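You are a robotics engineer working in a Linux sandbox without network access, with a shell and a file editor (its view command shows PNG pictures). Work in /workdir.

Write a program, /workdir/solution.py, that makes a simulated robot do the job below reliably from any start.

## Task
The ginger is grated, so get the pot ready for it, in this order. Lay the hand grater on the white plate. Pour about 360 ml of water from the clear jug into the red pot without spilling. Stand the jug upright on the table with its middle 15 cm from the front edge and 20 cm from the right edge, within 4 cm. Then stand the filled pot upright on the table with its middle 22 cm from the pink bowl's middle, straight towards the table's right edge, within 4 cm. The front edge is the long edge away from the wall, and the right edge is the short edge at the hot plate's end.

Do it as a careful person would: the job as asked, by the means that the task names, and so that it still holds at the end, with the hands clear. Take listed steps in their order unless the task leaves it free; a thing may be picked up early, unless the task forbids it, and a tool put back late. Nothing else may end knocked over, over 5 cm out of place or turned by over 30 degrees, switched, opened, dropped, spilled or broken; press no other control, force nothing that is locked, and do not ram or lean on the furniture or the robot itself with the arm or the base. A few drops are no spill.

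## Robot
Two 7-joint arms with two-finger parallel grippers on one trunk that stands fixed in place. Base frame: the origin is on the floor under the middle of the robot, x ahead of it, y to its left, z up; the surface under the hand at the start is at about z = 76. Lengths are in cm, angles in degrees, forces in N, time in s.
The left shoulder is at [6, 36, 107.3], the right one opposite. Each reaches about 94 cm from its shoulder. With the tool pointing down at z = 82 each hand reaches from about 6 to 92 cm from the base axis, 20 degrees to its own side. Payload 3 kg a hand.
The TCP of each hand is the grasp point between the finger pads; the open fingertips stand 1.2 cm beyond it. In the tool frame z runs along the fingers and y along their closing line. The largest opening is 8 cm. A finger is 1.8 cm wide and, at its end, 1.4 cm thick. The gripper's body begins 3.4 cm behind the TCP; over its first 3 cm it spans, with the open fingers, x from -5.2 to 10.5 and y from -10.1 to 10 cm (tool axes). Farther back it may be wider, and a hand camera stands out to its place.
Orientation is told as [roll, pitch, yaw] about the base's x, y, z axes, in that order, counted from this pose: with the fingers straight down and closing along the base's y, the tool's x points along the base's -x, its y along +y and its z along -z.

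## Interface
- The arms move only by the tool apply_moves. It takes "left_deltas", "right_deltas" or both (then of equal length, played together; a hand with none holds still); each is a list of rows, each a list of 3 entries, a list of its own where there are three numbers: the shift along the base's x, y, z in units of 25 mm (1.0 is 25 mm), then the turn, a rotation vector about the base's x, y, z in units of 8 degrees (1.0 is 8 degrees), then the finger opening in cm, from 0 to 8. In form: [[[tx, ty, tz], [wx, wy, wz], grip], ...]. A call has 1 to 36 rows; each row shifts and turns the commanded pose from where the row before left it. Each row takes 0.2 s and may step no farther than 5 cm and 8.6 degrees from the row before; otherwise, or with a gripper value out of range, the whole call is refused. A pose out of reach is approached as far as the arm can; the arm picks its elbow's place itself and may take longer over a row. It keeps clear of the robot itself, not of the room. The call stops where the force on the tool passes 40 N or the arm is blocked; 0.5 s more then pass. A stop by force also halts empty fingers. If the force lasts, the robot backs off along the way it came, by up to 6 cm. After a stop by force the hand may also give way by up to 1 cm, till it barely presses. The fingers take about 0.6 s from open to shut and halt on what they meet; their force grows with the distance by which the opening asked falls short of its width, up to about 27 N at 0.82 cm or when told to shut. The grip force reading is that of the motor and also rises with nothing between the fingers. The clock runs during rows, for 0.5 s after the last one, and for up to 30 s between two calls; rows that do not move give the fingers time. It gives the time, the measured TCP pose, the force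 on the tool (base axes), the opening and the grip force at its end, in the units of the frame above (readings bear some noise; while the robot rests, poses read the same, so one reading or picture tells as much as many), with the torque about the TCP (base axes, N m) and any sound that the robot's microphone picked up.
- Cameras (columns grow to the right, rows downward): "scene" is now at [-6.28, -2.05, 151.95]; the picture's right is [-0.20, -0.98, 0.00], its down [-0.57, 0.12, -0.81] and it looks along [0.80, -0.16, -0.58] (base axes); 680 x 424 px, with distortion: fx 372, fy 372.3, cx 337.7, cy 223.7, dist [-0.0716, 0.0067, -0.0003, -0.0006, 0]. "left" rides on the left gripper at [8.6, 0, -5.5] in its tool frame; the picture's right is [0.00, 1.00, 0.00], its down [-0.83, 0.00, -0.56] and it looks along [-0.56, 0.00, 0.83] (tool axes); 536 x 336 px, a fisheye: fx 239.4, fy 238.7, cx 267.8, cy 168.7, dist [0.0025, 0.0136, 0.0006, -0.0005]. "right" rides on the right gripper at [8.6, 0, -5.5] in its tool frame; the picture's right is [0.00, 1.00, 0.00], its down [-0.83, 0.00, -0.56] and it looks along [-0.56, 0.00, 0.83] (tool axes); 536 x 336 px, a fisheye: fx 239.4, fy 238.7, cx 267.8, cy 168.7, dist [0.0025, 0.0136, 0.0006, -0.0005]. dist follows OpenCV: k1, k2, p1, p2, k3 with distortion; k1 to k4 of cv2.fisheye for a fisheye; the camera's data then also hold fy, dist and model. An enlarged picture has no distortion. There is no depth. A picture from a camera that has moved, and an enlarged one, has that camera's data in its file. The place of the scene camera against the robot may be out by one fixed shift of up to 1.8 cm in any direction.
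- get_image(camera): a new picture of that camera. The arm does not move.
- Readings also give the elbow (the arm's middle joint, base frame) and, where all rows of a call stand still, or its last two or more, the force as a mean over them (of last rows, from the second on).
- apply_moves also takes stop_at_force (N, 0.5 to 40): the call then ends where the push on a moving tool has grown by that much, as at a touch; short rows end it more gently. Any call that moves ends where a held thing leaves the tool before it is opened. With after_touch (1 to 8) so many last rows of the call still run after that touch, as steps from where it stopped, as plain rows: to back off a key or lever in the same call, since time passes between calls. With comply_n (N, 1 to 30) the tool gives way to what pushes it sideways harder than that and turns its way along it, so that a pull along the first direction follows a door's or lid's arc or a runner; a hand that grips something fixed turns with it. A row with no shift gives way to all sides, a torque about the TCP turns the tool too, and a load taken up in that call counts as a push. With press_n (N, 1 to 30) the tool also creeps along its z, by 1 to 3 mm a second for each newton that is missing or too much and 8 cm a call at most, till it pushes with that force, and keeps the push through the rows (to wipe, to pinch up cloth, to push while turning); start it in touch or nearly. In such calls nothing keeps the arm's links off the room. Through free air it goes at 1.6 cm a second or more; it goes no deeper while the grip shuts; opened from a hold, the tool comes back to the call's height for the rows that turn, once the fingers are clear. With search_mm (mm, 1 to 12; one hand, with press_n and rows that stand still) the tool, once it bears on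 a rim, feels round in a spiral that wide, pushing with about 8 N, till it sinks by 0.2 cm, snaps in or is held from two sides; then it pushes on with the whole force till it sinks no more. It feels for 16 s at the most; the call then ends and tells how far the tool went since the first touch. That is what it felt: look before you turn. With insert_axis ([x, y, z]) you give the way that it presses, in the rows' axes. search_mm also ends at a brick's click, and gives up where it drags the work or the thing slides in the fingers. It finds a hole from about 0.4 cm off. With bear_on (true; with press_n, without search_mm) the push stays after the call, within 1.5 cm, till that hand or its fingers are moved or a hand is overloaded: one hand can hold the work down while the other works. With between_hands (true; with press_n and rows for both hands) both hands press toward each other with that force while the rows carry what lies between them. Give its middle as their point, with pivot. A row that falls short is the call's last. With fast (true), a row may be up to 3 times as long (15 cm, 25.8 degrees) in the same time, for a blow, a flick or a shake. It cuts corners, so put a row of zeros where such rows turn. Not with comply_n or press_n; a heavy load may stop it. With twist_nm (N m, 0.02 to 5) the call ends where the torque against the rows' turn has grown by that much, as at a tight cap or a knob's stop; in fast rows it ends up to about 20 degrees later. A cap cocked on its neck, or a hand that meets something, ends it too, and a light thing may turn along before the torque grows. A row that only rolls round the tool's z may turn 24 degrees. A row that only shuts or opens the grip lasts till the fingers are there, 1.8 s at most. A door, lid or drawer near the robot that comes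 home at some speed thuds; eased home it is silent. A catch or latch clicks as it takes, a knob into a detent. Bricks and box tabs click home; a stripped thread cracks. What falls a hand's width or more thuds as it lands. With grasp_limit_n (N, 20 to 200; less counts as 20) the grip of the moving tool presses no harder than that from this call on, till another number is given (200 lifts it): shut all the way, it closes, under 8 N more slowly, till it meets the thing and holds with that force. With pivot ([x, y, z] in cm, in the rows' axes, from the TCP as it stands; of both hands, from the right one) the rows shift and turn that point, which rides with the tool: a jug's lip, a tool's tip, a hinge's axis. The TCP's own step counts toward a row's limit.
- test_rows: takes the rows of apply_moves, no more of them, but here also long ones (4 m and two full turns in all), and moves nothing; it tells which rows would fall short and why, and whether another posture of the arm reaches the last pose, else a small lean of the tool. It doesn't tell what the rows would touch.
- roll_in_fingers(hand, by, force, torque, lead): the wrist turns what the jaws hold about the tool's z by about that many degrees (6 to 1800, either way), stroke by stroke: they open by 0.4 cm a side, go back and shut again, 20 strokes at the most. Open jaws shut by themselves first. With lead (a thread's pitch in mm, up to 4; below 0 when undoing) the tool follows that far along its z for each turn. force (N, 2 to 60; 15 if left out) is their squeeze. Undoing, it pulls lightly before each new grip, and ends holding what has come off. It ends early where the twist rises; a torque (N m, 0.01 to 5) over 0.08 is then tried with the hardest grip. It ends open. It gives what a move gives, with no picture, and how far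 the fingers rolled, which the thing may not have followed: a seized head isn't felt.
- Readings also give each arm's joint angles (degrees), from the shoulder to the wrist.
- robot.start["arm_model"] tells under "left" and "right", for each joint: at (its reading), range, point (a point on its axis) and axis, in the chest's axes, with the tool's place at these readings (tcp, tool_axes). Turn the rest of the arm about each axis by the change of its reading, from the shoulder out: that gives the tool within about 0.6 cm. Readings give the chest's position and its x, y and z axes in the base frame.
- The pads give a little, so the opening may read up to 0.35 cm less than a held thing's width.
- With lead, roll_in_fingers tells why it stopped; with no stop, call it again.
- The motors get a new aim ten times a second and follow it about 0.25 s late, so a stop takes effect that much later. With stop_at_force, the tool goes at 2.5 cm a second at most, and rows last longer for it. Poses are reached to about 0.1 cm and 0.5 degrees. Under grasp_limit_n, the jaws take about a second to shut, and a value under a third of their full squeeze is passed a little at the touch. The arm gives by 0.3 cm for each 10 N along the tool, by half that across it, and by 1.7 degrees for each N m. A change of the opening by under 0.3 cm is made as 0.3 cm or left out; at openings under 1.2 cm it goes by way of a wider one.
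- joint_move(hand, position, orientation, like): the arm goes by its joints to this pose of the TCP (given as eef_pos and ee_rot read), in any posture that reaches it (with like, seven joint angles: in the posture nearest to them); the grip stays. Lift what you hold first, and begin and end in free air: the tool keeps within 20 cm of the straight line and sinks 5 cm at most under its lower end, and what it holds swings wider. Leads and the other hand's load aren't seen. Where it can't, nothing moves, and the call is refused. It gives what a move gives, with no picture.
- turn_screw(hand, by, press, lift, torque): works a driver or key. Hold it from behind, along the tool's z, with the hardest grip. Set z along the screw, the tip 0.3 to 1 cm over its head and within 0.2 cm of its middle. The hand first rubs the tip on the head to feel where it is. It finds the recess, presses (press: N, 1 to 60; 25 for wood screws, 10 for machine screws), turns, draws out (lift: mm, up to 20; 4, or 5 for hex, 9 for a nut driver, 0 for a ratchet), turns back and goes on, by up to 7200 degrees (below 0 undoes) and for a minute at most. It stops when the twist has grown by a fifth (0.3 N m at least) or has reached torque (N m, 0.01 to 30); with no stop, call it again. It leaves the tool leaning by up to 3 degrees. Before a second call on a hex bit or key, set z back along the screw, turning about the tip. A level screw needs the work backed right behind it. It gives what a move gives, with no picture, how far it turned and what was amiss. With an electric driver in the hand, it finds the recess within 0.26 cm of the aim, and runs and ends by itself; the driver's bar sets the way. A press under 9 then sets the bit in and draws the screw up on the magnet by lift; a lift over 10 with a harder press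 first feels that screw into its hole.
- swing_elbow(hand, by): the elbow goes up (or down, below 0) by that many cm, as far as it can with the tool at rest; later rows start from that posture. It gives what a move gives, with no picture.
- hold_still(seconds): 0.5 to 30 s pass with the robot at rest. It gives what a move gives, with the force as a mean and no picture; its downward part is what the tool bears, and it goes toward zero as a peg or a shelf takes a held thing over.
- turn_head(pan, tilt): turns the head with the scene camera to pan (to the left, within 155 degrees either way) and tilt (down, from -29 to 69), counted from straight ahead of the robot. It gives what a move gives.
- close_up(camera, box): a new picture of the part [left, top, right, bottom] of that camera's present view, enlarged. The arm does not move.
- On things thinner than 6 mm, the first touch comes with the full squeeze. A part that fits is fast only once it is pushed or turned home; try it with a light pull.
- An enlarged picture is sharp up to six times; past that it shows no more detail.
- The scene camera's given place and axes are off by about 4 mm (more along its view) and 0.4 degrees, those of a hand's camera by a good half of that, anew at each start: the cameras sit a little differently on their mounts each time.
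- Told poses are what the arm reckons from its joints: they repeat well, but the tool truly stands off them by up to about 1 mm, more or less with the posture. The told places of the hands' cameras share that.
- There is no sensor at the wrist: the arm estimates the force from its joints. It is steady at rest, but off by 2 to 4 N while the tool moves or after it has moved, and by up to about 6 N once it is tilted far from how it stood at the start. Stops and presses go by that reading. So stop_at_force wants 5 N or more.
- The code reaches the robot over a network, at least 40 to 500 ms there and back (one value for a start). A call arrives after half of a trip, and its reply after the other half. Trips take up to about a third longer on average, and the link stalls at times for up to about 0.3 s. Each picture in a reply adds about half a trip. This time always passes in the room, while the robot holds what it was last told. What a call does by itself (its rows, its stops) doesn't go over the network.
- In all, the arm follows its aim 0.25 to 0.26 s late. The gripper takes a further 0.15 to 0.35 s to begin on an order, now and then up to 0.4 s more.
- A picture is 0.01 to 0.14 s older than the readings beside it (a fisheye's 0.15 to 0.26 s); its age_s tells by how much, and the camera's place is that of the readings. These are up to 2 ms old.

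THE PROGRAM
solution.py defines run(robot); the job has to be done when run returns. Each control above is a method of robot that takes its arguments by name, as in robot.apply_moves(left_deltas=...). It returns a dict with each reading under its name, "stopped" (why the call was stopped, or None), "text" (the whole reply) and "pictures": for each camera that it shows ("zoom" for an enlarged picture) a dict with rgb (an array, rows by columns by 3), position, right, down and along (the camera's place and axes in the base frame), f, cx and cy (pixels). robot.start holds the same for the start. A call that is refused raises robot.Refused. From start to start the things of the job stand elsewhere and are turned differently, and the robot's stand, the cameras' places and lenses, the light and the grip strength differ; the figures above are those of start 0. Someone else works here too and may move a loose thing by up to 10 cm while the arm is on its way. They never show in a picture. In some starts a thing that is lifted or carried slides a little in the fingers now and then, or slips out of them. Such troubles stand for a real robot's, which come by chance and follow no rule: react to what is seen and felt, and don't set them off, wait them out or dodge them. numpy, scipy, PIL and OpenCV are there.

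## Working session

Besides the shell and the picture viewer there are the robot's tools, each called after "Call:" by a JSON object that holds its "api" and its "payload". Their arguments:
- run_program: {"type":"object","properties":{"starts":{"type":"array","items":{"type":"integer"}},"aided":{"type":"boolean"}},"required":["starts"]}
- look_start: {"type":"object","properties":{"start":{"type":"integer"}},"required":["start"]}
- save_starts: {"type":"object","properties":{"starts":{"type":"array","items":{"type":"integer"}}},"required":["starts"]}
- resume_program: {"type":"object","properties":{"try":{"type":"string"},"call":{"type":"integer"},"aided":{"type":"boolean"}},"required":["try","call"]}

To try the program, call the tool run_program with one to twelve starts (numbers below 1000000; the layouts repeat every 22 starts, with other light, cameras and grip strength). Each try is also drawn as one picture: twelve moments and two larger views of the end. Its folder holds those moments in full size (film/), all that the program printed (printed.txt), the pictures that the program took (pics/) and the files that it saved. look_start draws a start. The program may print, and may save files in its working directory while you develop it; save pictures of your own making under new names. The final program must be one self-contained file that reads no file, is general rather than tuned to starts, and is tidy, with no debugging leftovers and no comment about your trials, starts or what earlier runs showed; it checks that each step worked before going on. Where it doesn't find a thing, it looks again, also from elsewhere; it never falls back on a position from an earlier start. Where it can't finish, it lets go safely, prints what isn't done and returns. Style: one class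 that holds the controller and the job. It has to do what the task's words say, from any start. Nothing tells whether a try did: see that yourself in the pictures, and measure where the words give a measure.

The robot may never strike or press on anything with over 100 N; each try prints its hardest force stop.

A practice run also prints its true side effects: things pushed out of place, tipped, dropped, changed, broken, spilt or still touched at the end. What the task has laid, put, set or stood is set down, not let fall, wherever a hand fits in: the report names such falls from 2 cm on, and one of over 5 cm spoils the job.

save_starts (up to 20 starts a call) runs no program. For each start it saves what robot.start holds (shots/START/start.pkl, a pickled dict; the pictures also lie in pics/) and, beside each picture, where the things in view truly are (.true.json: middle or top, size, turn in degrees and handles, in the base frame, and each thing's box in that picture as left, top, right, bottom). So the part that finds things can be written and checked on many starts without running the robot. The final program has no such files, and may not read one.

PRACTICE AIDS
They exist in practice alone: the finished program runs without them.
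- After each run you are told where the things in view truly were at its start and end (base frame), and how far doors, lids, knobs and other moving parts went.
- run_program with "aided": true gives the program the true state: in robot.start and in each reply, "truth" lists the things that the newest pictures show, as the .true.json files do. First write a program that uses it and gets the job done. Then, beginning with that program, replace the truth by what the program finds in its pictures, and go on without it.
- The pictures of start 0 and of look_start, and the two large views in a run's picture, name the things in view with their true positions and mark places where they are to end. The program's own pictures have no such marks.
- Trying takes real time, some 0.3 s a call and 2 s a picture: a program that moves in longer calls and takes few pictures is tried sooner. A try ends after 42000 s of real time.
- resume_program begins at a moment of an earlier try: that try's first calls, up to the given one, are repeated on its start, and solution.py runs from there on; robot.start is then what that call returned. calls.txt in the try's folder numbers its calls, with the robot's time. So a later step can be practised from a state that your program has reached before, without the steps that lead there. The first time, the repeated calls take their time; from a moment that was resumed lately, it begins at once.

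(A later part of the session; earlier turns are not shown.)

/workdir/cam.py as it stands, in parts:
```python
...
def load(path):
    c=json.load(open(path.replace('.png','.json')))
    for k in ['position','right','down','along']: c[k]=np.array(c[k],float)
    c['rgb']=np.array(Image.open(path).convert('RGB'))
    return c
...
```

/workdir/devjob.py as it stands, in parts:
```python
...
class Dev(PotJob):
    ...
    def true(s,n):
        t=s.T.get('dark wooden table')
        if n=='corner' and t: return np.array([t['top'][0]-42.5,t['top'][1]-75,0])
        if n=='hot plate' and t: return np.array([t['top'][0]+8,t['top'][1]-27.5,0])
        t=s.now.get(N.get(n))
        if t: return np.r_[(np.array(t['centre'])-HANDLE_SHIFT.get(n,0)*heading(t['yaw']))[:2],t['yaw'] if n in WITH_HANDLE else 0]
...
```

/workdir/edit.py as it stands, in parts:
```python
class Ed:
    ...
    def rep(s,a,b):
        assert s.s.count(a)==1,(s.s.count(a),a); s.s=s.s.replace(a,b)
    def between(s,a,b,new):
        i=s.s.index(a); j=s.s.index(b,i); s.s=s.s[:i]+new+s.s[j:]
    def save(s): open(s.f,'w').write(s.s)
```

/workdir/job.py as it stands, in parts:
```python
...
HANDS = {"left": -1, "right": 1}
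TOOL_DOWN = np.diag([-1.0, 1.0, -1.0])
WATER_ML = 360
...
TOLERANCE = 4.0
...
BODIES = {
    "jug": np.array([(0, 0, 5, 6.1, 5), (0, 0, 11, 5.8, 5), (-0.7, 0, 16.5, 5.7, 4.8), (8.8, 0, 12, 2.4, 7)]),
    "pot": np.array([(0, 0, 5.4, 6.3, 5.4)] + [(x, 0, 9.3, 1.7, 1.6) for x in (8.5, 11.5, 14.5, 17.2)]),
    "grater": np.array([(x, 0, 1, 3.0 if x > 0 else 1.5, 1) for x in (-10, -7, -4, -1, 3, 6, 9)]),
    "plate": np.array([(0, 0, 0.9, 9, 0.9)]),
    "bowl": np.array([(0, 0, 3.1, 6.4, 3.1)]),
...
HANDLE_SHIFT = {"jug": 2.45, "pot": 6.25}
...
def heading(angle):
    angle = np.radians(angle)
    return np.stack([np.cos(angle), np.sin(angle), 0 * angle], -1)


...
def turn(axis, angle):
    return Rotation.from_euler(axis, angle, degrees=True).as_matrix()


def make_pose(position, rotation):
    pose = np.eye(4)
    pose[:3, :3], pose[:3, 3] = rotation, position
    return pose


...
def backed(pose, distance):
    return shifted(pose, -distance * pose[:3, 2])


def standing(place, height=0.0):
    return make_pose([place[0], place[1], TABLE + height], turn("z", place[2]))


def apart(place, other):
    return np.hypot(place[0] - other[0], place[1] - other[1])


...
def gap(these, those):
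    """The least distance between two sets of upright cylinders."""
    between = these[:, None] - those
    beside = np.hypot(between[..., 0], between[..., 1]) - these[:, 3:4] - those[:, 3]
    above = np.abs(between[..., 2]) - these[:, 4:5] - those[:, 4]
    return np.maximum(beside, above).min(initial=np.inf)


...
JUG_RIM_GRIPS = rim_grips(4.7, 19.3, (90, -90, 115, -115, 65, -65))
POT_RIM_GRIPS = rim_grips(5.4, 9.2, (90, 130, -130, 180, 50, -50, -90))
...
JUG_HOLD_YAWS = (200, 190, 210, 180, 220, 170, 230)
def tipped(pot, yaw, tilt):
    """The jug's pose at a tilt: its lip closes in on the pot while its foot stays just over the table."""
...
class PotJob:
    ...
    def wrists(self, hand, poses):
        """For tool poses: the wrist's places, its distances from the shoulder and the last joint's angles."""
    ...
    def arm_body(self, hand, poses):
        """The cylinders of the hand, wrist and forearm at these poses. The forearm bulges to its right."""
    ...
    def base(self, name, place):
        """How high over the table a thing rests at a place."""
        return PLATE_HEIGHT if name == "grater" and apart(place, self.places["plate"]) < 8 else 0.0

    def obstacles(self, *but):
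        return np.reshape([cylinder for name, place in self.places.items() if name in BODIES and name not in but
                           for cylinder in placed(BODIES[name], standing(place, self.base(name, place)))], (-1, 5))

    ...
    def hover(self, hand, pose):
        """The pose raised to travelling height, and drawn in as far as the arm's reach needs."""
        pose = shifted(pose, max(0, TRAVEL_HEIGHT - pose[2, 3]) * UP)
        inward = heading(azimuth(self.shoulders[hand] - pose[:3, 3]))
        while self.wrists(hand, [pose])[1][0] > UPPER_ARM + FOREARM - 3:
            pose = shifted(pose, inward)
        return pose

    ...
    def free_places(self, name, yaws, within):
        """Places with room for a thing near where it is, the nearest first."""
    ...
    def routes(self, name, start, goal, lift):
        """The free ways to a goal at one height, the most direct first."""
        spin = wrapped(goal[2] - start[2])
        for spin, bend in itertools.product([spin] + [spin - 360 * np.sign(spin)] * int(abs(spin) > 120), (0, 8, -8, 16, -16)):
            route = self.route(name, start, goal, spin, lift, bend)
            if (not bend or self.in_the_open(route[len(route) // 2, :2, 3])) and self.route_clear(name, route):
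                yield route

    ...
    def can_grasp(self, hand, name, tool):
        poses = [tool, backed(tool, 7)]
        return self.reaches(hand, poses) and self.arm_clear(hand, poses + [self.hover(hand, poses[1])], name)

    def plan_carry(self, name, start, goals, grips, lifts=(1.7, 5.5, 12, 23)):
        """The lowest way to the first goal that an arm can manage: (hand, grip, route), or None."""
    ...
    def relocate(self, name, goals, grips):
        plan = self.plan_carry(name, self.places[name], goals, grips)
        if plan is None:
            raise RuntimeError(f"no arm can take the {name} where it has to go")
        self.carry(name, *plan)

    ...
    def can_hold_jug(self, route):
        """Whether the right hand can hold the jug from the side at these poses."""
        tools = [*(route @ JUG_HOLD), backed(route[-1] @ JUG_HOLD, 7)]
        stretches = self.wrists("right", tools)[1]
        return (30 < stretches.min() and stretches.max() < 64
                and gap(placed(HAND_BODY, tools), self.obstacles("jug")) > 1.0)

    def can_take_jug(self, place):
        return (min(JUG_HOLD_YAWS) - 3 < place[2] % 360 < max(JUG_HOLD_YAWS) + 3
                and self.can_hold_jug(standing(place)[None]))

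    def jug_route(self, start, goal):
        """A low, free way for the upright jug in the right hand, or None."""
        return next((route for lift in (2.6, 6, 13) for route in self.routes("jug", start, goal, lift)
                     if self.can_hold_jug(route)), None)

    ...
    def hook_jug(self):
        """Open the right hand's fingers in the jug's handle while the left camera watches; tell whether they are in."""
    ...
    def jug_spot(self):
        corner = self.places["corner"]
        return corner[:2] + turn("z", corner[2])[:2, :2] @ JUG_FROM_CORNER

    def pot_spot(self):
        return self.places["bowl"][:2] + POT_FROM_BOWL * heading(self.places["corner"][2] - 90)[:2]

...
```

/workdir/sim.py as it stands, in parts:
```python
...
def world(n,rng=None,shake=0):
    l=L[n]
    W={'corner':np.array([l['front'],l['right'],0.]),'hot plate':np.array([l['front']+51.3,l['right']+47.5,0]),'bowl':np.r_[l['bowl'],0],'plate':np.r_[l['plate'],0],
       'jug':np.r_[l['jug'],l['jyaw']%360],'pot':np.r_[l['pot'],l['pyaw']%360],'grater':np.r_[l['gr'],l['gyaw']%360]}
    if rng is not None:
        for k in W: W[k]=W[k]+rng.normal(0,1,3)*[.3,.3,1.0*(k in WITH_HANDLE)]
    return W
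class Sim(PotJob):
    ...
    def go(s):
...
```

```bash
cd /workdir && cat sim.py && echo ------- && cat dg.py && echo ------- && cat devjob.py && echo ---- && cat dev_solution.py && cat edit.py && nproc
```

```text
import pickle,sys,time,numpy as np,job
from job import *
L=pickle.load(open('L.pkl','rb')); base=pickle.load(open('shots/0/start.pkl','rb'))
class Rb:
    start=base
    class Refused(Exception): pass
def world(n,rng=None,shake=0):
    l=L[n]
    W={'corner':np.array([l['front'],l['right'],0.]),'hot plate':np.array([l['front']+51.3,l['right']+47.5,0]),'bowl':np.r_[l['bowl'],0],'plate':np.r_[l['plate'],0],
       'jug':np.r_[l['jug'],l['jyaw']%360],'pot':np.r_[l['pot'],l['pyaw']%360],'grater':np.r_[l['gr'],l['gyaw']%360]}
    if rng is not None:
        for k in W: W[k]=W[k]+rng.normal(0,1,3)*[.3,.3,1.0*(k in WITH_HANDLE)]
    return W
class Sim(PotJob):
    def __init__(s,W): super().__init__(Rb()); s.places=dict(W); s.out=[]
    def find(s,n,o=None): return s.places[n]
    def park(s,*h): pass
    def carry(s,n,h,g,r):
        e=r[-1]; s.places[n]=np.r_[e[:2,3],azimuth(e[:3,0])%360]
        s.out.append('%s:%s%s/%d lift%.0f->(%.0f,%.0f,%.0f)'%(n,h[0],str(g[0][:2,3].round().astype(int)).replace(' ',',').replace('[,','['),np.degrees(np.arccos(min(1,-g[0][2,2]))),r[1][2,3]-76,*s.places[n]))
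    def hook_jug(s): return True
    def unhook_jug(s): pass
    def pour(s,yaw):
        start=s.places['jug']; beside=np.r_[tipped(s.places['pot'],yaw,0)[:2,3],yaw]
        r=s.jug_route(start,beside)
        if r is None: s.out.append('NOROUTE'); return
        s.water=360
        for goal in [s.jug_goal(y) for y in JUG_HOLD_YAWS]+[start,beside]:
            r2=s.jug_route(beside,goal)
            if r2 is not None: s.places['jug']=goal; break
        s.out.append('pour%d lift%.0f,%s'%(yaw,r[1][2,3]-76,r2 is not None and round(r2[1][2,3]-76)))
    def go(s):
        ok=True
        for step in (s.lay_grater,s.fill_pot,s.stand_jug,s.stand_pot):
            try: step()
            except RuntimeError as e:
                s.out.append('FAIL '+str(e)); ok=False
                if step==s.lay_grater: s.places['grater']=np.r_[s.places['plate'][:2],90]
                else: break
        return ok
if __name__=='__main__':
    for n in range(22):
        t=time.time(); s=Sim(world(n)); s.go(); print(n,'%.0fs'%(time.time()-t),' '.join(s.out)[:330])
-------
from sim import *
for n in (2,9,12,1,10,15,17):
    s=Sim(world(n)); g=s.places['grater']; print(n,'grater',g.round(0),'plate',s.places['plate'][:2],'bowl',s.places['bowl'][:2].round(),'pot',s.places['pot'].round(),'hot',s.places['hot plate'][:2])
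    for h in HANDS:
        rows=[]
        for gr in GRATER_GRIPS:
            t=standing(g)@gr[0]; P=[t,backed(t,7)]
            w,st,ro=s.wrists(h,P); body=s.arm_body(h,P+[s.hover(h,P[1])])
            rows.append((st.max(),ro[0],gap(body,s.obstacles('grater')),(body[:,2]-body[:,4]).min()-76,gr[0][0,3],s.can_grasp(h,'grater',t)))
        r=np.array(rows); ok=(r[:,2]>1)&(r[:,3]>.8)&(r[:,1]>-197)&(r[:,1]<105); re=(r[:,0]<71.4)&(r[:,1]>-197)&(r[:,1]<105)&(r[:,3]>.8)
        print('  ',h,'graspable',int(r[:,5].sum()),'clear best stretch',r[ok,0].min().round(1) if ok.any() else None,'reachable best gap',r[re,2].max().round(1) if re.any() else None, 'min stretch',r[:,0].min().round(1))
s=Sim(world(7)); print(s.places['bowl'],s.places['hot plate'],s.pot_spot()); 
for g in s.pot_goals()[:8]:
    t=standing(g)@POT_HANDLE_GRIPS[0][0]; print(g.round(1),[s.wrists(h,[t,backed(t,7)])[1].round(1) for h in HANDS],gap(s.arm_body('left',[t]),s.obstacles('pot')).round(1))
-------
import job, pickle, numpy as np, time
from job import *
N={'plate':'side plate','bowl':'pink plastic bowl','grater':'hand grater','pot':'red milk pot','jug':'water jug'}
LAST={}
_match=job.match
def spy(picture,*a,**k):
    r=_match(picture,*a,**k); LAST.update(pic=picture,score=r[0][0],place=r[0][1]); return r
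job.match=spy
class Dev(PotJob):
    def __init__(s,r):
        super().__init__(r); s.rec=[]; s.T={}; s.lines=[]; s.now={}
    def say(s,*a): s.lines.append('%5.0f '%s.state['time']+' '.join(str(x) for x in a))
    def call(s,c,**k):
        r=super().call(c,**k)
        if r.get('stopped'): s.say('  !! STOPPED',c,r['stopped'])
        if 'truth' in r:
            s.now={t['name']:t for t in r['truth']}; s.T.update(s.now)
        return r
    def true(s,n):
        t=s.T.get('dark wooden table')
        if n=='corner' and t: return np.array([t['top'][0]-42.5,t['top'][1]-75,0])
        if n=='hot plate' and t: return np.array([t['top'][0]+8,t['top'][1]-27.5,0])
        t=s.now.get(N.get(n))
        if t: return np.r_[(np.array(t['centre'])-HANDLE_SHIFT.get(n,0)*heading(t['yaw']))[:2],t['yaw'] if n in WITH_HANDLE else 0]
    def rel(s):
        j=s.now.get('water jug')
        if not j: return ''
        t=s.pose('right')@np.linalg.inv(JUG_HOLD)
        rel=(np.linalg.inv(t)@np.r_[j['centre'],1])[:3]-[2.45,0,10.5]
        return 'w%.2f tilt %s sag %.0f rel(%.1f %.1f %.1f) yaw %.0f'%(s.state['right_width'],j.get('tilt'),j.get('tilt',0)-np.degrees(np.arccos(min(1,t[2,2]))),*rel,wrapped(j['yaw']-azimuth(t[:3,0])))
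    def log(s,n,ok,x=''):
        score,place=LAST['score'],LAST['place']
        t=s.true('pot' if n=='gauge' else n); e=None
        if t is not None: e=place[:3]-t; e[2]=wrapped(e[2]); e=e.round(1)
        bad=ok and e is not None and (np.hypot(*e[:2])>1.0 or abs(e[2])>5) and n!='hot plate'
        s.say('  see',n,'%.2f'%score,place.round(1),'err',e,x,'' if ok else 'LOW','!! WRONG' if bad else '')
        s.rec.append(dict(name=n,score=score,place=place,true=t,pic=LAST['pic'],time=s.state['time'],x=x))
    def measure(s,h,n,*a,**k):
        ok=super().measure(h,n,*a,**k); s.log(n,ok,h); return ok
    def gauge(s,view,yaw,*a):
        ok=super().gauge(view,yaw,*a); LAST['place']=np.r_[LAST['place'],yaw,s.water]; s.log('gauge',ok,s.rel()+' Fz %s'%s.state['right_ft_force'][2]); return ok
    def move(s,h,poses,**k):
        ok=super().move(h,poses,**k)
        if not ok: s.say('  !! move short',h,(s.pose(h)[:3,3]-poses[-1][:3,3]).round(1),s.state[h+'_joint angles'])
        return ok
    def jump(s,h,p,posture=None):
        ok=super().jump(h,p,posture)
        if not ok: s.say('  !! jump refused',h,p[:3,3].round(1),p[:3,2].round(2))
        return ok
    def set_fingers(s,h,o):
        w0=s.state[h+'_width']; w=super().set_fingers(h,o); s.say('  fingers',h,w0,'cmd',o,'->',w,'F',s.state[h+'_ft_force']); return w
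    def carry(s,n,h,g,r):
        s.say('carry',n,h,'grip',g[0][:3,3].round(1),g[0][:3,2].round(2),'to',r[-1][:2,3].round(1),round(azimuth(r[-1][:3,0])),'lift',round(r[1][2,3]-76,1))
        return super().carry(n,h,g,r)
    def pour(s,y): s.say('pour',y); return super().pour(y)
    def fit(s,*a,**k):
        r=super().fit(*a,**k); s.fits=getattr(s,'fits',[])[-1:]+[round(r[0],2)]; return r
    def unmoved(s,h,n):
        ok=super().unmoved(h,n); t=s.true(n); s.say('  unmoved',n,ok,s.fits,'true shift',None if t is None else round(apart(t,s.places[n]),1),'' if ok else '!!'); return ok
    def set_jug_down(s):
        s.say('setdown','unladen',s.unladen,'now',s.weight()); super().set_jug_down(); s.say('  after',s.weight())
    def finish(s):
        pickle.dump(s.rec,open('rec.pkl','wb')); open('log.txt','w').write('\n'.join(s.lines)+'\n')
        bad=[l for l in s.lines if '!!' in l or 'LOW' in l]
        print('\n'.join(l[:150] for l in bad[:4])) if bad else None
def run(robot):
    d=Dev(robot)
    try: d.run()
    finally: d.finish()
----
import sys; sys.path.insert(0,'/workdir')
from devjob import run
class Ed:
    def __init__(s,f='job.py'): s.f=f; s.s=open(f).read()
    def rep(s,a,b):
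        assert s.s.count(a)==1,(s.s.count(a),a); s.s=s.s.replace(a,b)
    def between(s,a,b,new):
        i=s.s.index(a); j=s.s.index(b,i); s.s=s.s[:i]+new+s.s[j:]
    def save(s): open(s.f,'w').write(s.s)
2
```

```bash
cd /workdir && time python sim.py 2>&1 | tail -40; ls runs | tail -15
```

```text
0 1s grater:l[-2,,0]/24 lift4->(66,23,5) jug:l[0,5]/0 lift2->(57,-10,200) pour180 lift3,3 pot:r[3,-4]/0 lift2->(81,-11,170) pot:l[9,0]/25 lift2->(95,8,180)
1 1s grater:l[9,0]/36 lift4->(56,34,133) pour200 lift3,3 pot:r[0,5]/0 lift2->(74,-6,170) pot:l[9,0]/25 lift2->(91,3,180)
2 0s grater:l[-2,,0]/23 lift4->(30,23,187) jug:r[0,5]/0 lift2->(40,-9,215) pour210 lift3,3 pot:l[9,0]/25 lift2->(70,23,180)
3 0s grater:l[-2,,0]/0 lift4->(50,33,104) jug:r[0,5]/0 lift2->(49,-1,200) pour200 lift3,3 pot:l[0,5]/0 lift2->(72,3,170) pot:l[9,0]/25 lift2->(96,7,180)
4 0s grater:l[-2,,0]/12 lift4->(59,21,147) pour190 lift3,3 pot:r[3,-4]/0 lift2->(78,-2,170) pot:l[9,0]/25 lift2->(90,24,180)
5 1s grater:l[-2,,0]/0 lift4->(46,22,98) jug:l[0,5]/0 lift2->(45,-8,200) pot:r[0,5]/0 lift2->(72,-5,100) pour200 lift3,3 pot:r[0,5]/0 lift2->(72,-5,170) pot:l[9,0]/25 lift2->(90,8,180)
6 1s grater:l[-2,,0]/0 lift4->(47,34,340) jug:r[0,5]/0 lift2->(47,-10,200) pour200 lift3,3 pot:l[0,5]/0 lift2->(68,4,170) pot:l[9,0]/25 lift2->(78,20,180)
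7 1s grater:l[-2,,0]/12 lift4->(60,35,173) pour190 lift3,3 FAIL no arm can take the pot where it has to go
8 1s grater:l[-2,,0]/0 lift4->(56,32,45) jug:l[0,5]/0 lift2->(52,-14,200) pour200 lift3,3 pot:r[0,5]/0 lift2->(72,-14,170) pot:l[9,0]/25 lift2->(86,6,180)
9 0s FAIL no arm can take the grater where it has to go jug:l[0,5]/0 lift2->(54,-14,200) pour190 lift3,3 pot:r[0,5]/0 lift2->(77,-15,170) pot:l[9,0]/25 lift2->(91,8,180)
10 0s grater:l[-4,,0]/23 lift4->(59,23,285) pour200 lift3,3 pot:l[-3,-4]/0 lift2->(72,1,170) pot:l[9,0]/25 lift2->(78,24,180)
11 1s grater:l[-2,,0]/0 lift4->(44,16,94) jug:l[0,5]/0 lift2->(39,-15,215) pour200 lift3,3 pot:r[0,5]/0 lift2->(67,-10,170) pot:l[9,0]/25 lift2->(88,-4,190)
12 0s FAIL no arm can take the grater where it has to go jug:r[0,5]/0 lift2->(58,-20,200) pour200 lift3,3 pot:r[0,5]/0 lift2->(69,-4,170) pot:l[9,0]/25 lift2->(93,19,180)
13 1s grater:l[-2,,0]/0 lift4->(53,34,110) jug:r[0,5]/0 lift2->(55,-2,200) pour200 lift3,3 pot:l[-3,-4]/0 lift2->(72,1,170) pot:l[9,0]/25 lift2->(96,7,180)
14 1s grater:l[-2,,0]/0 lift4->(53,26,84) jug:l[0,5]/0 lift2->(43,1,200) pour200 lift3,3 pot:r[0,5]/0 lift2->(63,-1,170) pot:l[9,0]/25 lift2->(90,0,180)
15 0s grater:l[6,0]/23 lift4->(58,16,132) pour190 lift3,3 pot:r[-3,,4]/0 lift2->(77,-14,170) pot:l[9,0]/25 lift2->(85,14,180)
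16 0s grater:l[-2,,0]/12 lift4->(52,16,329) jug:r[0,5]/0 lift2->(49,-18,200) pour190 lift3,3 pot:l[3,-4]/0 lift2->(79,1,170) pot:l[9,0]/25 lift2->(96,17,180)
17 1s grater:l[-2,,0]/12 lift4->(39,34,214) jug:l[0,5]/0 lift2->(30,-26,215) NOROUTE NOROUTE NOROUTE NOROUTE NOROUTE NOROUTE NOROUTE FAIL the pot has only about 0 ml
18 1s grater:l[-2,,0]/0 lift4->(52,36,344) jug:l[0,5]/0 lift2->(46,-20,200) pour200 lift3,3 pot:r[0,5]/0 lift2->(72,-11,145) pot:l[9,0]/25 lift2->(85,13,180)
19 0s grater:l[-2,,0]/12 lift4->(56,16,334) jug:l[0,5]/0 lift2->(57,-11,200) pour190 lift3,3 pot:r[3,4]/0 lift2->(77,-13,170) pot:l[9,0]/25 lift2->(96,13,180)
20 0s grater:l[-2,,0]/12 lift4->(62,36,121) jug:l[0,5]/0 lift2->(53,0,200) pour190 lift3,3 pot:l[0,5]/0 lift2->(77,15,170) pot:l[9,0]/25 lift2->(92,43,180)
21 1s grater:l[-2,,0]/0 lift4->(51,31,11) jug:l[0,5]/0 lift2->(49,-9,200) pour190 lift3,3 pot:r[0,5]/0 lift2->(79,-18,170) pot:l[9,0]/25 lift2->(90,11,180)
024_start4
025_start4
026_start0
026_start1
026_start10
026_start11
026_start12
026_start13
026_start16
026_start17
026_start2
026_start4
026_start5
026_start7
027_start4
real	0m11.076s
user	0m11.213s
sys	0m0.056s
```

```bash
cd /workdir && cat > dg2.py <<'EOF'
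from sim import *
import json,glob
for n in (9,12):
    s=Sim(world(n)); g=s.places['grater']; print(n,{k:v.round(0).tolist() for k,v in s.places.items()})
    for h in HANDS:
        rows=[]
        for along,lean,tip,skew,flip in itertools.product((-1.8,-4,-6.5,-9,3,6,9),range(-48,49,12),(0,-5,5,-9,9),(0,-18,18),(0,180)):
            pose=make_pose([along,0,1.6],turn('z',skew)@turn('x',tip)@turn('y',lean)@turn('z',flip)@TOOL_DOWN)
            t=standing(g)@pose; P=[t,backed(t,7)]
            w,st,ro=s.wrists(h,P); body=s.arm_body(h,P+[s.hover(h,P[1])])
            rows.append((st.max(),ro[0],gap(body,s.obstacles('grater')),(body[:,2]-body[:,4]).min()-76,along,lean,tip,skew,flip))
        r=np.array(rows); ok=(r[:,1]>-197)&(r[:,1]<105)&(r[:,3]>.8)
        m=np.minimum(71.4-r[:,0],r[:,2]-1); m[~ok]=-99
        print(h); print(r[np.argsort(-m)[:8]].round(1))
EOF
python dg2.py; python - <<'EOF'
import json,glob
for n in (9,12):
    for f in glob.glob('/workdir/shots/%d/pics/*scene*.true.json'%n): 
        d=json.load(open(f)); 
        for t in (d if isinstance(d,list) else d.get('things',d)): print(n,t)
EOF
```

```text
9 {'corner': [43.0, -50.0, 0.0], 'hot plate': [94.0, -2.0, 0.0], 'bowl': [88.0, 30.0, 0.0], 'plate': [58.0, 10.0, 0.0], 'jug': [54.0, -14.0, 279.0], 'pot': [77.0, -15.0, 262.0], 'grater': [84.0, 5.0, 61.0]}
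left
[[  70.3  -97.8    4.7    2.6    6.   -36.    -9.   -18.   180. ]
 [  70.4  -89.4    4.5    1.5    9.   -48.    -9.   -18.   180. ]
 [  70.   -95.8    2.     2.6    3.   -36.    -9.   -18.   180. ]
 [  70.5  -86.     3.7    1.1   -9.    24.    -9.    18.   180. ]
 [  70.5 -104.9    5.6    3.2    3.   -24.    -9.   -18.   180. ]
 [  70.5   75.1    5.6    1.1    3.   -24.    -9.   -18.     0. ]
 [  70.6  -99.9    4.4    2.6    9.   -36.    -9.   -18.   180. ]
 [  70.7  -87.8    4.1    1.1   -6.5   24.    -9.    18.   180. ]]
right
[[  71.2  -15.2   -1.7    3.7   -9.     0.    -9.   -18.     0. ]
 [  71.2 -195.2   -1.7    3.7   -9.     0.    -9.   -18.   180. ]
 [  71.6 -196.8   -1.9    4.3   -9.     0.    -5.   -18.   180. ]
 [  71.6  -16.8   -1.9    4.3   -9.     0.    -5.   -18.     0. ]
 [  69.5  -23.4   -2.3    3.2   -9.   -12.     9.   -18.     0. ]
 [  71.   -21.1   -2.3    3.2   -6.5  -12.     5.   -18.     0. ]
 [  70.5  -19.4   -2.4    3.2   -6.5  -12.     0.   -18.     0. ]
 [  75.   -32.8   -2.6    4.2   -9.    12.    -5.     0.     0. ]]
12 {'corner': [48.0, -55.0, 0.0], 'hot plate': [99.0, -8.0, 0.0], 'bowl': [90.0, 40.0, 0.0], 'plate': [60.0, 18.0, 0.0], 'jug': [58.0, -20.0, 275.0], 'pot': [69.0, -4.0, 358.0], 'grater': [91.0, 25.0, 154.0]}
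left
[[  60.7 -178.4    1.6    2.6    9.    36.    -9.    18.     0. ]
 [  60.3 -194.9    1.6    1.5    9.    48.     9.    18.     0. ]
 [  60.7 -181.     1.4    2.9    9.    36.    -5.    18.     0. ]
 [  60.3 -191.3    1.4    1.5    9.    48.     5.    18.     0. ]
 [  60.8 -184.3    1.2    2.9    9.    36.     0.    18.     0. ]
 [  60.3 -186.6    1.2    1.5    9.    48.     0.    18.     0. ]
 [  60.3 -177.5    1.1    1.5    9.    48.    -9.    18.     0. ]
 [  60.3 -181.6    1.1    1.5    9.    48.    -5.    18.     0. ]]
right
[[ 8.390e+01 -1.018e+02  2.300e+00  1.500e+00  9.000e+00  4.800e+01
  -9.000e+00  1.800e+01  0.000e+00]
 [ 8.430e+01 -1.042e+02  2.200e+00  1.500e+00  9.000e+00  4.800e+01
  -5.000e+00  1.800e+01  0.000e+00]
 [ 8.450e+01 -1.136e+02  1.600e+00  2.600e+00  9.000e+00  3.600e+01
  -9.000e+00  1.800e+01  0.000e+00]
 [ 8.490e+01 -1.036e+02  6.000e-01  1.500e+00  6.000e+00  4.800e+01
  -9.000e+00  1.800e+01  0.000e+00]
 [ 8.500e+01 -1.070e+02  2.000e+00  1.500e+00  9.000e+00  4.800e+01
   0.000e+00  1.800e+01  0.000e+00]
 [ 8.510e+01 -1.148e+02  1.400e+00  2.900e+00  9.000e+00  3.600e+01
  -5.000e+00  1.800e+01  0.000e+00]
 [ 8.540e+01 -1.058e+02  4.000e-01  1.500e+00  6.000e+00  4.800e+01
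  -5.000e+00  1.800e+01  0.000e+00]
 [ 8.560e+01 -1.156e+02  1.000e-01  2.600e+00  6.000e+00  3.600e+01
  -9.000e+00  1.800e+01  0.000e+00]]
9 {'name': 'hand grater', 'centre': [83.5, 5.0, 76.9], 'size': [22.6, 5.9, 1.9], 'yaw': 61.0, 'tilt': 3, 'foot_top_z': [75.5, 78.3], 'box': [286, 161, 345, 184]}
9 {'name': 'side plate', 'centre': [58.3, 9.9, 76.9], 'size': [18.0, 17.7, 1.8], 'yaw': 158.0, 'tilt': 0, 'foot_top_z': [76.0, 77.8], 'box': [266, 204, 327, 249]}
9 {'name': 'water jug', 'centre': [54.2, -16.0, 86.5], 'size': [17.5, 11.9, 21.0], 'yaw': -81.0, 'tilt': 0, 'foot_top_z': [76.0, 97.0], 'handles': [[55.5, -23.9, 89.4]], 'box': [358, 171, 425, 254]}
9 {'name': 'red milk pot', 'centre': [76.6, -21.3, 81.3], 'size': [25.0, 12.5, 10.6], 'yaw': -98.0, 'tilt': 0, 'foot_top_z': [76.0, 86.7], 'handles': [[75.7, -28.0, 85.8]], 'box': [357, 149, 438, 191]}
9 {'name': 'dark wooden table', 'top': [85.5, 25.0, 76.0], 'size': [146.0, 81.0], 'yaw': -90.0}
9 {'name': 'pink plastic bowl', 'centre': [87.6, 29.7, 79.0], 'size': [12.8, 12.8, 6.1], 'yaw': -90.0, 'tilt': 0, 'foot_top_z': [76.0, 82.1], 'box': [225, 144, 263, 173]}
12 {'name': 'hand grater', 'centre': [91.0, 24.7, 76.9], 'size': [22.6, 5.9, 1.9], 'yaw': 154.0, 'tilt': 3, 'foot_top_z': [75.5, 78.3], 'box': [174, 175, 222, 226]}
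12 {'name': 'side plate', 'centre': [59.9, 18.3, 76.9], 'size': [18.0, 17.7, 1.8], 'yaw': -72.0, 'tilt': 0, 'foot_top_z': [76.0, 77.8], 'box': [176, 245, 251, 302]}
12 {'name': 'water jug', 'centre': [58.6, -22.1, 86.5], 'size': [17.5, 11.9, 21.0], 'yaw': -85.0, 'tilt': 0, 'foot_top_z': [76.0, 97.0], 'handles': [[59.3, -30.1, 89.4]], 'box': [343, 184, 417, 279]}
12 {'name': 'red milk pot', 'centre': [75.0, -4.5, 81.3], 'size': [25.0, 12.5, 10.6], 'yaw': -2.0, 'tilt': 0, 'foot_top_z': [76.0, 86.7], 'handles': [[81.7, -4.8, 85.8]], 'box': [278, 170, 326, 256]}
12 {'name': 'dark wooden table', 'top': [90.5, 20.0, 76.0], 'size': [146.0, 81.0], 'yaw': -90.0}
```

```bash
cd /workdir && ls shots/9/pics shots/12/pics runs/026_start12 runs/026_start12/pics | head -60; cat runs/026_start12/log.txt
```

```text
runs/026_start12:
calls.txt
film
film.png
log.txt
pics
printed.txt
rec.pkl
solution.py

runs/026_start12/pics:
000_left.json
000_left.png
000_right.json
000_right.png
000_scene.json
000_scene.png
005_scene.json
005_scene.png
007_right.json
007_right.png
010_right.json
010_right.png
014_left.json
014_left.png
017_left.json
017_left.png
018_zoom.json
018_zoom.png
021_left.json
021_left.png
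023_left.json
023_left.png
026_left.json
026_left.png

shots/12/pics:
000_left.json
000_left.png
000_left.true.json
000_right.json
000_right.png
000_right.true.json
000_scene.json
000_scene.png
000_scene.true.json

shots/9/pics:
000_left.json
000_left.png
000_left.true.json
000_right.json
000_right.png
000_right.true.json
000_scene.json
000_scene.png
000_scene.true.json
   11   see corner 0.72 [ 48.2 -54.6   0.5] err [0.2 0.4 0.5] right  
   15   see pot 0.70 [68.5 -4.  -2.5] err [-0.3  0.2 -0.5] right  
   25   see hot plate 0.74 [99.2 -7.8  0. ] err [ 0.7 -0.3  0. ] left  
   28   see jug 0.38 [ 58.4 -20.2 273.5] err [ 0.1 -0.5 -1.5] left  
   32   see bowl 0.87 [89.9 40.3  0. ] err [ 0.  -0.2  0. ] left  
   37   see plate 0.92 [60.  18.1  0. ] err [ 0.1 -0.2  0. ] left  
   41   see grater 0.74 [ 91.1  24.7 152.5] err [ 0.1 -0.  -1.5] left  
```

View /workdir/runs/026_start12/pics/026_left.png

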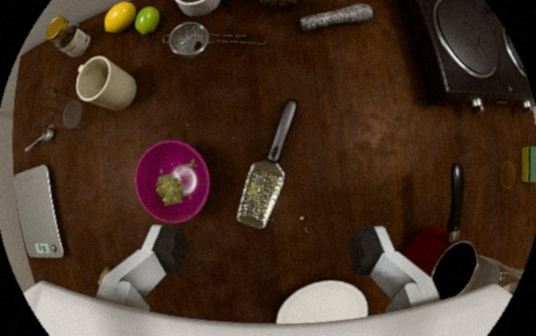

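View /workdir/runs/026_start12/pics/005_scene.png

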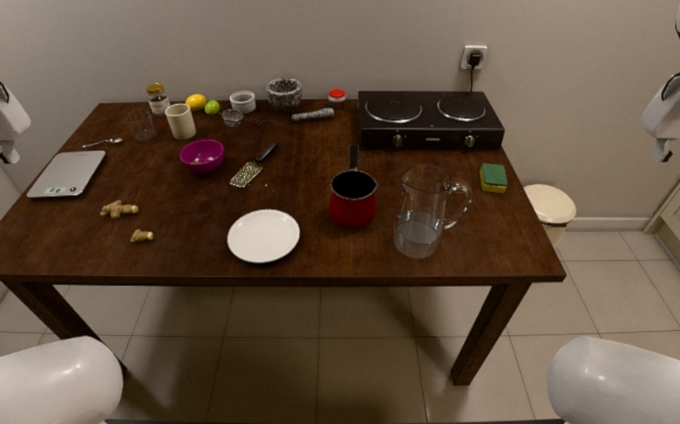

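```bash
cd /workdir && python dg.py 2>&1 | tail -10; cat runs/026_start7/log.txt | tail -22; python - <<'EOF'
import pickle,numpy as np
L=pickle.load(open('/workdir/L.pkl','rb'))
for n in range(22):
    l=L[n]; o=np.array([l['front'],l['right']])
    print(n,o.round(0),*['%s %s'%(k,(np.array(l[k])-o).round(0)) for k in ('bowl','plate','jug','pot','gr')],round(l['jyaw']),round(l['pyaw']),round(l['gyaw']))
EOF
```

```text
   right graspable 109 clear best stretch 57.7 reachable best gap 5.3 min stretch 53.2
[97.36535305 33.955232    0.        ] [94.3  2.5  0. ] [97.36535305 11.955232  ]
[100.4  13.3 190. ] [array([73.3, 70.3]), array([82. , 78.8])] 2.5
[100.3  13.8 200. ] [array([74.5, 71.9]), array([81.4, 78. ])] 2.5
[ 99.9  14.5 215. ] [array([77.1, 75.2]), array([81.4, 78. ])] 2.5
[100.5  13.4 180. ] [array([72.3, 69. ]), array([83.3, 80.4])] 4.3
[100.4  13.9 190. ] [array([73.1, 70.1]), array([82.3, 79.1])] 2.5
[100.3  14.4 200. ] [array([74.3, 71.7]), array([81.7, 78.3])] 2.5
[ 99.9  15.1 215. ] [array([76.9, 75. ]), array([81.7, 78.3])] 2.5
[100.5  14.  180. ] [array([72.2, 68.8]), array([83.6, 80.7])] 4.7
  151   see gauge 0.34 [ 77.6 -10.6 262.5 200.  316.4] err [ 0.2 -0.3  0.5] w5.86 tilt 86 sag -7 rel(-0.7 -1.1 0.4) yaw 176 Fz -8.8  
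  152   see gauge 0.33 [ 77.7 -10.6 262.5 200.  305.2] err [ 0.2 -0.2  0.5] w5.86 tilt 87 sag -7 rel(-0.6 -1.1 0.5) yaw 177 Fz -7.7  
  154   see gauge 0.34 [ 77.6 -10.6 262.5 200.  343. ] err [ 0.2 -0.2  0.5] w5.86 tilt 87 sag -8 rel(-0.6 -1.1 0.4) yaw -180 Fz -7.2  
  162   see gauge 0.42 [ 77.7 -10.6 262.5 200.  338.8] err [ 0.2 -0.3  0.5] w5.90 tilt 2 sag 1 rel(0.1 -0.9 -0.3) yaw 0 Fz -6.3  
  167 setdown [  59.5  -24.4 -160. ] unladen 0.7 now 7.2
  172   after -3.6
  174   fingers right 3.57 cmd 3.6 -> 3.57 F [1.5, -1.2, 3.7]
  184   see jug 0.40 [ 59.  -23.8 196. ] err [ 0.1 -0.1 -1. ] left  
  189   see bowl 0.93 [94.3 32.1  0. ] err [0.3 0.1 0. ] left  
  198   see pot 0.68 [ 77.7 -10.4 262.5] err [ 0.2 -0.1  0.5] right  
  198 carry pot right grip [3.5 4.1 9.2] [-0. -0. -1.] to [77.7  5.6] 170 lift 1.7
  205   see pot 0.43 [ 77.4 -10.  262.5] err [-0.   0.3  0.5] right  
  210   fingers right 3.97 cmd 0.0 -> 0.48 F [-0.5, -3.7, 1.5]
  221   fingers right 0.42 cmd 4.0 -> 3.99 F [0.2, -1.5, -0.8]
  231   see bowl 0.92 [94.3 32.2  0. ] err [0.3 0.2 0. ] left  
  234   see pot 0.71 [ 78.1   5.1 164. ] err [0.3 0.1 0. ] left  
  234 carry pot left grip [8.8 0.  8.7] [-0.44  0.   -0.9 ] to [97.6 11. ] 180 lift 1.7
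  237   see pot 0.59 [ 78.    5.1 164. ] err [0.2 0.1 0. ] left  
  242   fingers left 5.98 cmd 0.0 -> 2.56 F [-1.2, -0.5, 1.5]
  251   fingers left 2.56 cmd 6.0 -> 5.96 F [-0.3, 0.2, 2.2]
  256   see bowl 0.92 [94.3 32.2  0. ] err [0.3 0.2 0. ] left  
  259   see pot 0.73 [ 97.9  11.  179.5] err [ 0.4  0.  -0.5] left  
0 [ 48. -50.] bowl [44. 79.] plate [18. 73.] jug [ 9. 40.] pot [37. 39.] gr [20. 52.] -83 -92 5
1 [ 38. -55.] bowl [49. 79.] plate [18. 88.] jug [21. 68.] pot [36. 49.] gr [37. 76.] 171 -69 88
2 [ 23. -50.] bowl [44. 94.] plate [ 7. 73.] jug [17. 41.] pot [34. 45.] gr [52. 64.] 98 -98 -38
3 [ 38. -55.] bowl [54. 83.] plate [12. 88.] jug [11. 54.] pot [34. 58.] gr [33. 91.] 71 -76 104
4 [ 48. -50.] bowl [38. 95.] plate [11. 71.] jug [14. 28.] pot [34. 48.] gr [35. 68.] -171 -98 147
5 [ 33. -50.] bowl [54. 80.] plate [14. 72.] jug [12. 46.] pot [39. 45.] gr [35. 72.] -177 177 98
6 [ 38. -50.] bowl [37. 92.] plate [ 9. 84.] jug [ 9. 40.] pot [30. 54.] gr [41. 72.] 96 -62 -20
7 [ 43. -45.] bowl [54. 79.] plate [17. 80.] jug [12. 33.] pot [34. 35.] gr [39. 57.] 176 -98 173
8 [ 38. -50.] bowl [45. 77.] plate [18. 82.] jug [14. 36.] pot [34. 36.] gr [14. 56.] -99 -98 45
9 [ 43. -50.] bowl [45. 80.] plate [15. 60.] jug [11. 36.] pot [34. 35.] gr [40. 55.] -81 -98 61
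10 [ 38. -55.] bowl [ 37. 100.] plate [21. 78.] jug [16. 43.] pot [34. 56.] gr [52. 71.] -172 -98 -75
11 [ 33. -60.] bowl [52. 77.] plate [10. 76.] jug [ 6. 45.] pot [34. 50.] gr [37. 88.] 12 -98 94
12 [ 48. -55.] bowl [42. 96.] plate [12. 73.] jug [10. 35.] pot [21. 51.] gr [43. 80.] -85 -2 154
13 [ 38. -50.] bowl [55. 78.] plate [15. 84.] jug [17. 48.] pot [34. 51.] gr [36. 89.] 102 -98 110
14 [ 33. -60.] bowl [53. 82.] plate [20. 86.] jug [10. 61.] pot [30. 59.] gr [38. 93.] -63 2 84
15 [ 43. -55.] bowl [39. 90.] plate [15. 71.] jug [12. 34.] pot [34. 41.] gr [49. 66.] -176 -64 132
16 [ 43. -50.] bowl [50. 88.] plate [ 9. 66.] jug [ 6. 32.] pot [36. 51.] gr [47. 70.] 98 -94 -31
17 [ 18. -55.] bowl [43. 84.] plate [21. 89.] jug [12. 29.] pot [41. 40.] gr [53. 62.] -62 -98 -146
18 [ 38. -45.] bowl [44. 79.] plate [14. 81.] jug [ 8. 25.] pot [34. 34.] gr [40. 56.] -98 -98 -16
19 [ 43. -50.] bowl [50. 84.] plate [13. 66.] jug [14. 39.] pot [34. 37.] gr [44. 62.] -90 -98 -26
20 [ 43. -45.] bowl [ 46. 109.] plate [18. 81.] jug [10. 45.] pot [34. 60.] gr [42. 82.] 155 -98 121
21 [ 38. -55.] bowl [49. 87.] plate [13. 86.] jug [11. 46.] pot [41. 37.] gr [39. 64.] 3 -98 11
```

```bash
cd /workdir && cp job.py job_027.py && python - <<'EOF'
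from edit import Ed
e=Ed()
e.rep('''        if skew and (tip or along > 0):
            continue
''','')
e.rep('''def placed(body, poses):''','''def around(place):
    """Places a little off one, as a thing that is set down there may come to stand."""
    return [place + 0.6 * heading(angle) for angle in (0, 90, 180, 270)]


def placed(body, poses):''')
e.between('''        for lift, few, goal in itertools.product(lifts, (12, 150)''','''            for route in self.routes(name, start, goal, lift) if fitting''',
'''        for lift, some_holds, goal in itertools.product(lifts, (holds[:12], holds[12:150]), goals):
            end = standing(goal, self.base(name, goal))
            fitting = [(hand, grip) for hand, grip in some_holds if self.can_grasp(hand, name, end @ grip[0])]
''')
e.between('''    def can_take_jug(self, place):''','''    def jug_route(self''','')
e.rep('''    def can_pour(self, pot, yaw):''','''    def route_to_pot(self, jug, yaw):
        """The way of the jug to where it pours from one side, or None if the hand cannot take it as it stands."""
        if min(JUG_HOLD_YAWS) - 5 < jug[2] % 360 < max(JUG_HOLD_YAWS) + 5 and self.can_hold_jug(standing(jug)[None]):
            return self.jug_route(jug, np.r_[tipped(self.places["pot"], yaw, 0)[:2, 3], yaw])
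        return None

    def can_pour(self, pot, yaw):''')
e.rep('''        return next((yaw for yaw in JUG_HOLD_YAWS
                     if all(self.can_pour(pot + 0.6 * heading(angle), yaw) for angle in (0, 90, 180, 270))), None)''',
'''        return next((yaw for yaw in JUG_HOLD_YAWS if all(self.can_pour(place, yaw) for place in around(pot))), None)''')
e.rep('''        route = self.jug_route(start, np.r_[tipped(self.places["pot"], yaw, 0)[:2, 3], yaw])
        if route is None:''','''        route = self.route_to_pot(start, yaw)
        if route is None:''')
e.between('''            if not self.can_take_jug(jug):''','''            elif self.hook_jug():''',
'''            if yaw is None:
                goals = (place for place in self.free_places("pot", (100, -90, 130), 16)
                         if apart(place, self.pot_spot()) > 3 * TOLERANCE and all(map(self.pour_yaw, around(place))))
                self.relocate("pot", goals, POT_RIM_GRIPS)
            elif self.route_to_pot(jug, yaw) is None:
                goals = (place for place in self.free_places("jug", (200, 185, 215), 20)
                         if apart(place, self.jug_spot()) > 2 * TOLERANCE
                         and all(self.route_to_pot(near, yaw) is not None for near in around(place)))
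                self.relocate("jug", goals, JUG_RIM_GRIPS)
''')
e.rep('''        plan = self.plan_carry(name, self.places[name], goals, grips)
        if plan is None:''','''        plan = self.plan_carry(name, self.places[name], list(itertools.islice(goals, 40)), grips)
        if plan is None:''')
e.rep('''self.relocate("pot", list(itertools.islice(stages, 40)), POT_RIM_GRIPS)''','''self.relocate("pot", stages, POT_RIM_GRIPS)''')
e.rep('''spot - HANDLE_SHIFT["pot"] / 2 * heading(yaw)[:2] + (0, aside)''','''spot - 0.45 * HANDLE_SHIFT["pot"] * heading(yaw)[:2] + (0, aside)''')
e.rep('''self.water < WATER_ML - 25:''','''self.water < WATER_ML - 15:''')
e.save()
import pickle,numpy as np
L=pickle.load(open('L.pkl','rb')); L[7]['bowl']=np.array([94.0,32.0]); pickle.dump(L,open('L.pkl','wb'))
EOF
time python sim.py
cat > sim2.py <<'EOF'
from sim import *
import sys
def rand(rng):
    while True:
        n=rng.integers(22); W=world(n,rng)
        k=rng.choice(['jug','pot','grater','plate','bowl']); W[k]=W[k]+rng.uniform(3,10)*heading(rng.uniform(0,360))
        s=Sim(W); b=placed(BODIES[k],standing(W[k]))
        if gap(b,s.obstacles(k))>1 and W[k][0]>W['corner'][0]+(9 if k=='plate' else 6): return n,k,W
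rng=np.random.default_rng(int(sys.argv[1])); bad=0;N=int(sys.argv[2])
for i in range(N):
    n,k,W=rand(rng); t=time.time(); s=Sim(W); ok=s.go(); bad+=not ok
    if not ok or time.time()-t>8: print(i,n,k,(W[k]-world(n)[k]).round(0),'%.0fs'%(time.time()-t),' '.join(s.out)[:260])
print(bad,'of',N)
EOF
time python sim2.py 0 100
```

```text
0 3s grater:l[-2,,0]/24 lift4->(66,23,5) jug:l[0,5]/0 lift2->(57,-10,200) pour180 lift3,3 pot:r[3,-4]/0 lift2->(81,-11,170) pot:l[9,0]/25 lift2->(95,8,180)
1 2s grater:l[9,0]/36 lift4->(56,34,133) pour200 lift3,3 pot:r[0,5]/0 lift2->(74,-6,170) pot:l[9,0]/25 lift2->(90,3,180)
2 2s grater:l[-2,,0]/23 lift4->(30,23,187) jug:r[0,5]/0 lift2->(40,-9,215) pour210 lift3,3 pot:l[9,0]/25 lift2->(70,23,180)
3 2s grater:l[-2,,0]/0 lift4->(50,33,104) jug:r[0,5]/0 lift2->(49,-1,200) pour200 lift3,3 pot:l[0,5]/0 lift2->(72,3,170) pot:l[9,0]/25 lift2->(95,7,180)
4 1s grater:l[-2,,0]/12 lift4->(59,21,147) pour190 lift3,3 pot:r[3,-4]/0 lift2->(78,-2,170) pot:l[9,0]/25 lift2->(89,24,180)
5 2s grater:l[-2,,0]/0 lift4->(46,22,98) pot:r[0,5]/0 lift2->(72,-5,100) jug:l[0,5]/0 lift2->(45,-4,200) pour200 lift3,3 pot:r[0,5]/0 lift2->(72,-5,170) pot:l[9,0]/25 lift2->(90,8,180)
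6 1s grater:l[-2,,0]/0 lift4->(47,34,340) jug:r[0,5]/0 lift2->(47,-10,200) pour200 lift3,3 pot:l[0,5]/0 lift2->(68,4,170) pot:l[9,0]/25 lift2->(78,20,180)
7 1s grater:l[-2,,0]/12 lift4->(60,35,173) pour190 lift3,3 pot:r[3,4]/0 lift2->(77,-10,145) pot:l[9,0]/25 lift2->(97,11,180)
8 2s grater:l[-2,,0]/0 lift4->(56,32,45) jug:l[0,5]/0 lift2->(52,-14,200) pour200 lift3,3 pot:r[0,5]/0 lift2->(72,-14,170) pot:l[9,0]/25 lift2->(86,6,180)
9 1s grater:l[-2,,0]/14 lift4->(58,10,61) jug:l[0,5]/0 lift2->(54,-14,200) pour190 lift3,3 pot:r[0,5]/0 lift2->(77,-15,170) pot:l[9,0]/25 lift2->(90,8,180)
10 1s grater:l[-4,,0]/23 lift4->(59,23,285) pour200 lift3,3 pot:l[-3,-4]/0 lift2->(72,1,170) pot:l[9,0]/25 lift2->(78,24,180)
11 1s grater:l[-2,,0]/0 lift4->(44,16,94) jug:l[0,5]/0 lift2->(39,-15,215) pour200 lift3,3 pot:r[0,5]/0 lift2->(67,-10,170) pot:l[9,0]/25 lift2->(88,-4,190)
12 1s grater:l[9,0]/36 lift4->(60,18,174) jug:r[0,5]/0 lift2->(58,-20,200) pour200 lift3,3 pot:r[0,5]/0 lift2->(69,-4,170) pot:l[9,0]/25 lift2->(93,19,180)
13 1s grater:l[-2,,0]/0 lift4->(53,34,110) jug:r[0,5]/0 lift2->(55,-2,200) pour200 lift3,3 pot:l[-3,-4]/0 lift2->(72,1,170) pot:l[9,0]/25 lift2->(95,7,180)
14 1s grater:l[-2,,0]/0 lift4->(53,26,84) jug:l[0,5]/0 lift2->(43,1,200) pour200 lift3,3 pot:r[0,5]/0 lift2->(63,-1,170) pot:l[9,0]/25 lift2->(89,0,180)
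15 1s grater:l[6,0]/23 lift4->(58,16,132) pour190 lift3,3 pot:r[-3,,4]/0 lift2->(77,-14,170) pot:l[9,0]/25 lift2->(85,14,180)
16 1s grater:l[-2,,0]/12 lift4->(52,16,329) jug:r[0,5]/0 lift2->(49,-18,200) pour190 lift3,3 pot:l[3,-4]/0 lift2->(79,1,170) pot:l[9,0]/25 lift2->(96,17,180)
17 1s grater:l[-2,,0]/12 lift4->(39,34,214) jug:l[0,5]/0 lift2->(34,-26,215) pour210 lift3,3 pot:l[0,5]/0 lift2->(59,-15,170) pot:l[9,0]/25 lift2->(64,8,180)
18 1s grater:l[-2,,0]/0 lift4->(52,36,344) jug:l[0,5]/0 lift2->(46,-20,200) pour200 lift3,3 pot:r[0,5]/0 lift2->(72,-11,145) pot:l[9,0]/25 lift2->(85,13,180)
19 1s grater:l[-2,,0]/12 lift4->(56,16,334) jug:l[0,5]/0 lift2->(57,-11,200) pour190 lift3,3 pot:r[3,4]/0 lift2->(77,-13,170) pot:l[9,0]/25 lift2->(95,13,180)
20 1s grater:l[-2,,0]/12 lift4->(62,36,121) jug:l[0,5]/0 lift2->(53,0,200) pour190 lift3,3 pot:l[0,5]/0 lift2->(77,15,170) pot:l[9,0]/25 lift2->(92,43,180)
21 1s grater:l[-2,,0]/0 lift4->(51,31,11) jug:l[0,5]/0 lift2->(49,-9,200) pour190 lift3,3 pot:r[0,5]/0 lift2->(79,-18,170) pot:l[9,0]/25 lift2->(90,11,180)
3 9 grater [ 4. -1. -1.] 1s FAIL no arm can take the grater where it has to go jug:l[0,5]/0 lift2->(54,-13,200) pour190 lift3,3 pot:r[0,5]/0 lift2->(77,-15,170) pot:l[9,0]/25 lift2->(91,9,180)
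5 19 bowl [9. 2. 0.] 1s grater:l[-2,,0]/12 lift4->(55,16,334) jug:l[0,5]/0 lift2->(57,-11,200) pour190 lift3,3 FAIL no arm can take the pot where it has to go
14 11 bowl [ 0. -9.  0.] 2s grater:l[-2,,0]/0 lift4->(44,16,93) jug:l[0,5]/0 lift2->(40,-15,215) pour200 lift3,3 FAIL no arm can take the pot where it has to go
53 5 bowl [ 3. -7.  0.] 3s grater:l[-2,,0]/0 lift4->(47,21,98) pot:r[0,5]/0 lift2->(72,-5,100) jug:l[0,5]/0 lift2->(45,-3,200) pour200 lift3,3 pot:r[0,5]/0 lift2->(72,-9,145) pot:r[9,0]/25 lift2->(92,5,215) pot:r[9,0]/25 lift2->(92,5,215) pot:r[9,0]/25 lift2->(92,5,215) pot:r[9,0]/25 li
4 of 100
real	0m28.520s
user	0m27.811s
sys	0m0.107s

real	2m31.805s
user	2m30.570s
sys	0m0.051s
```

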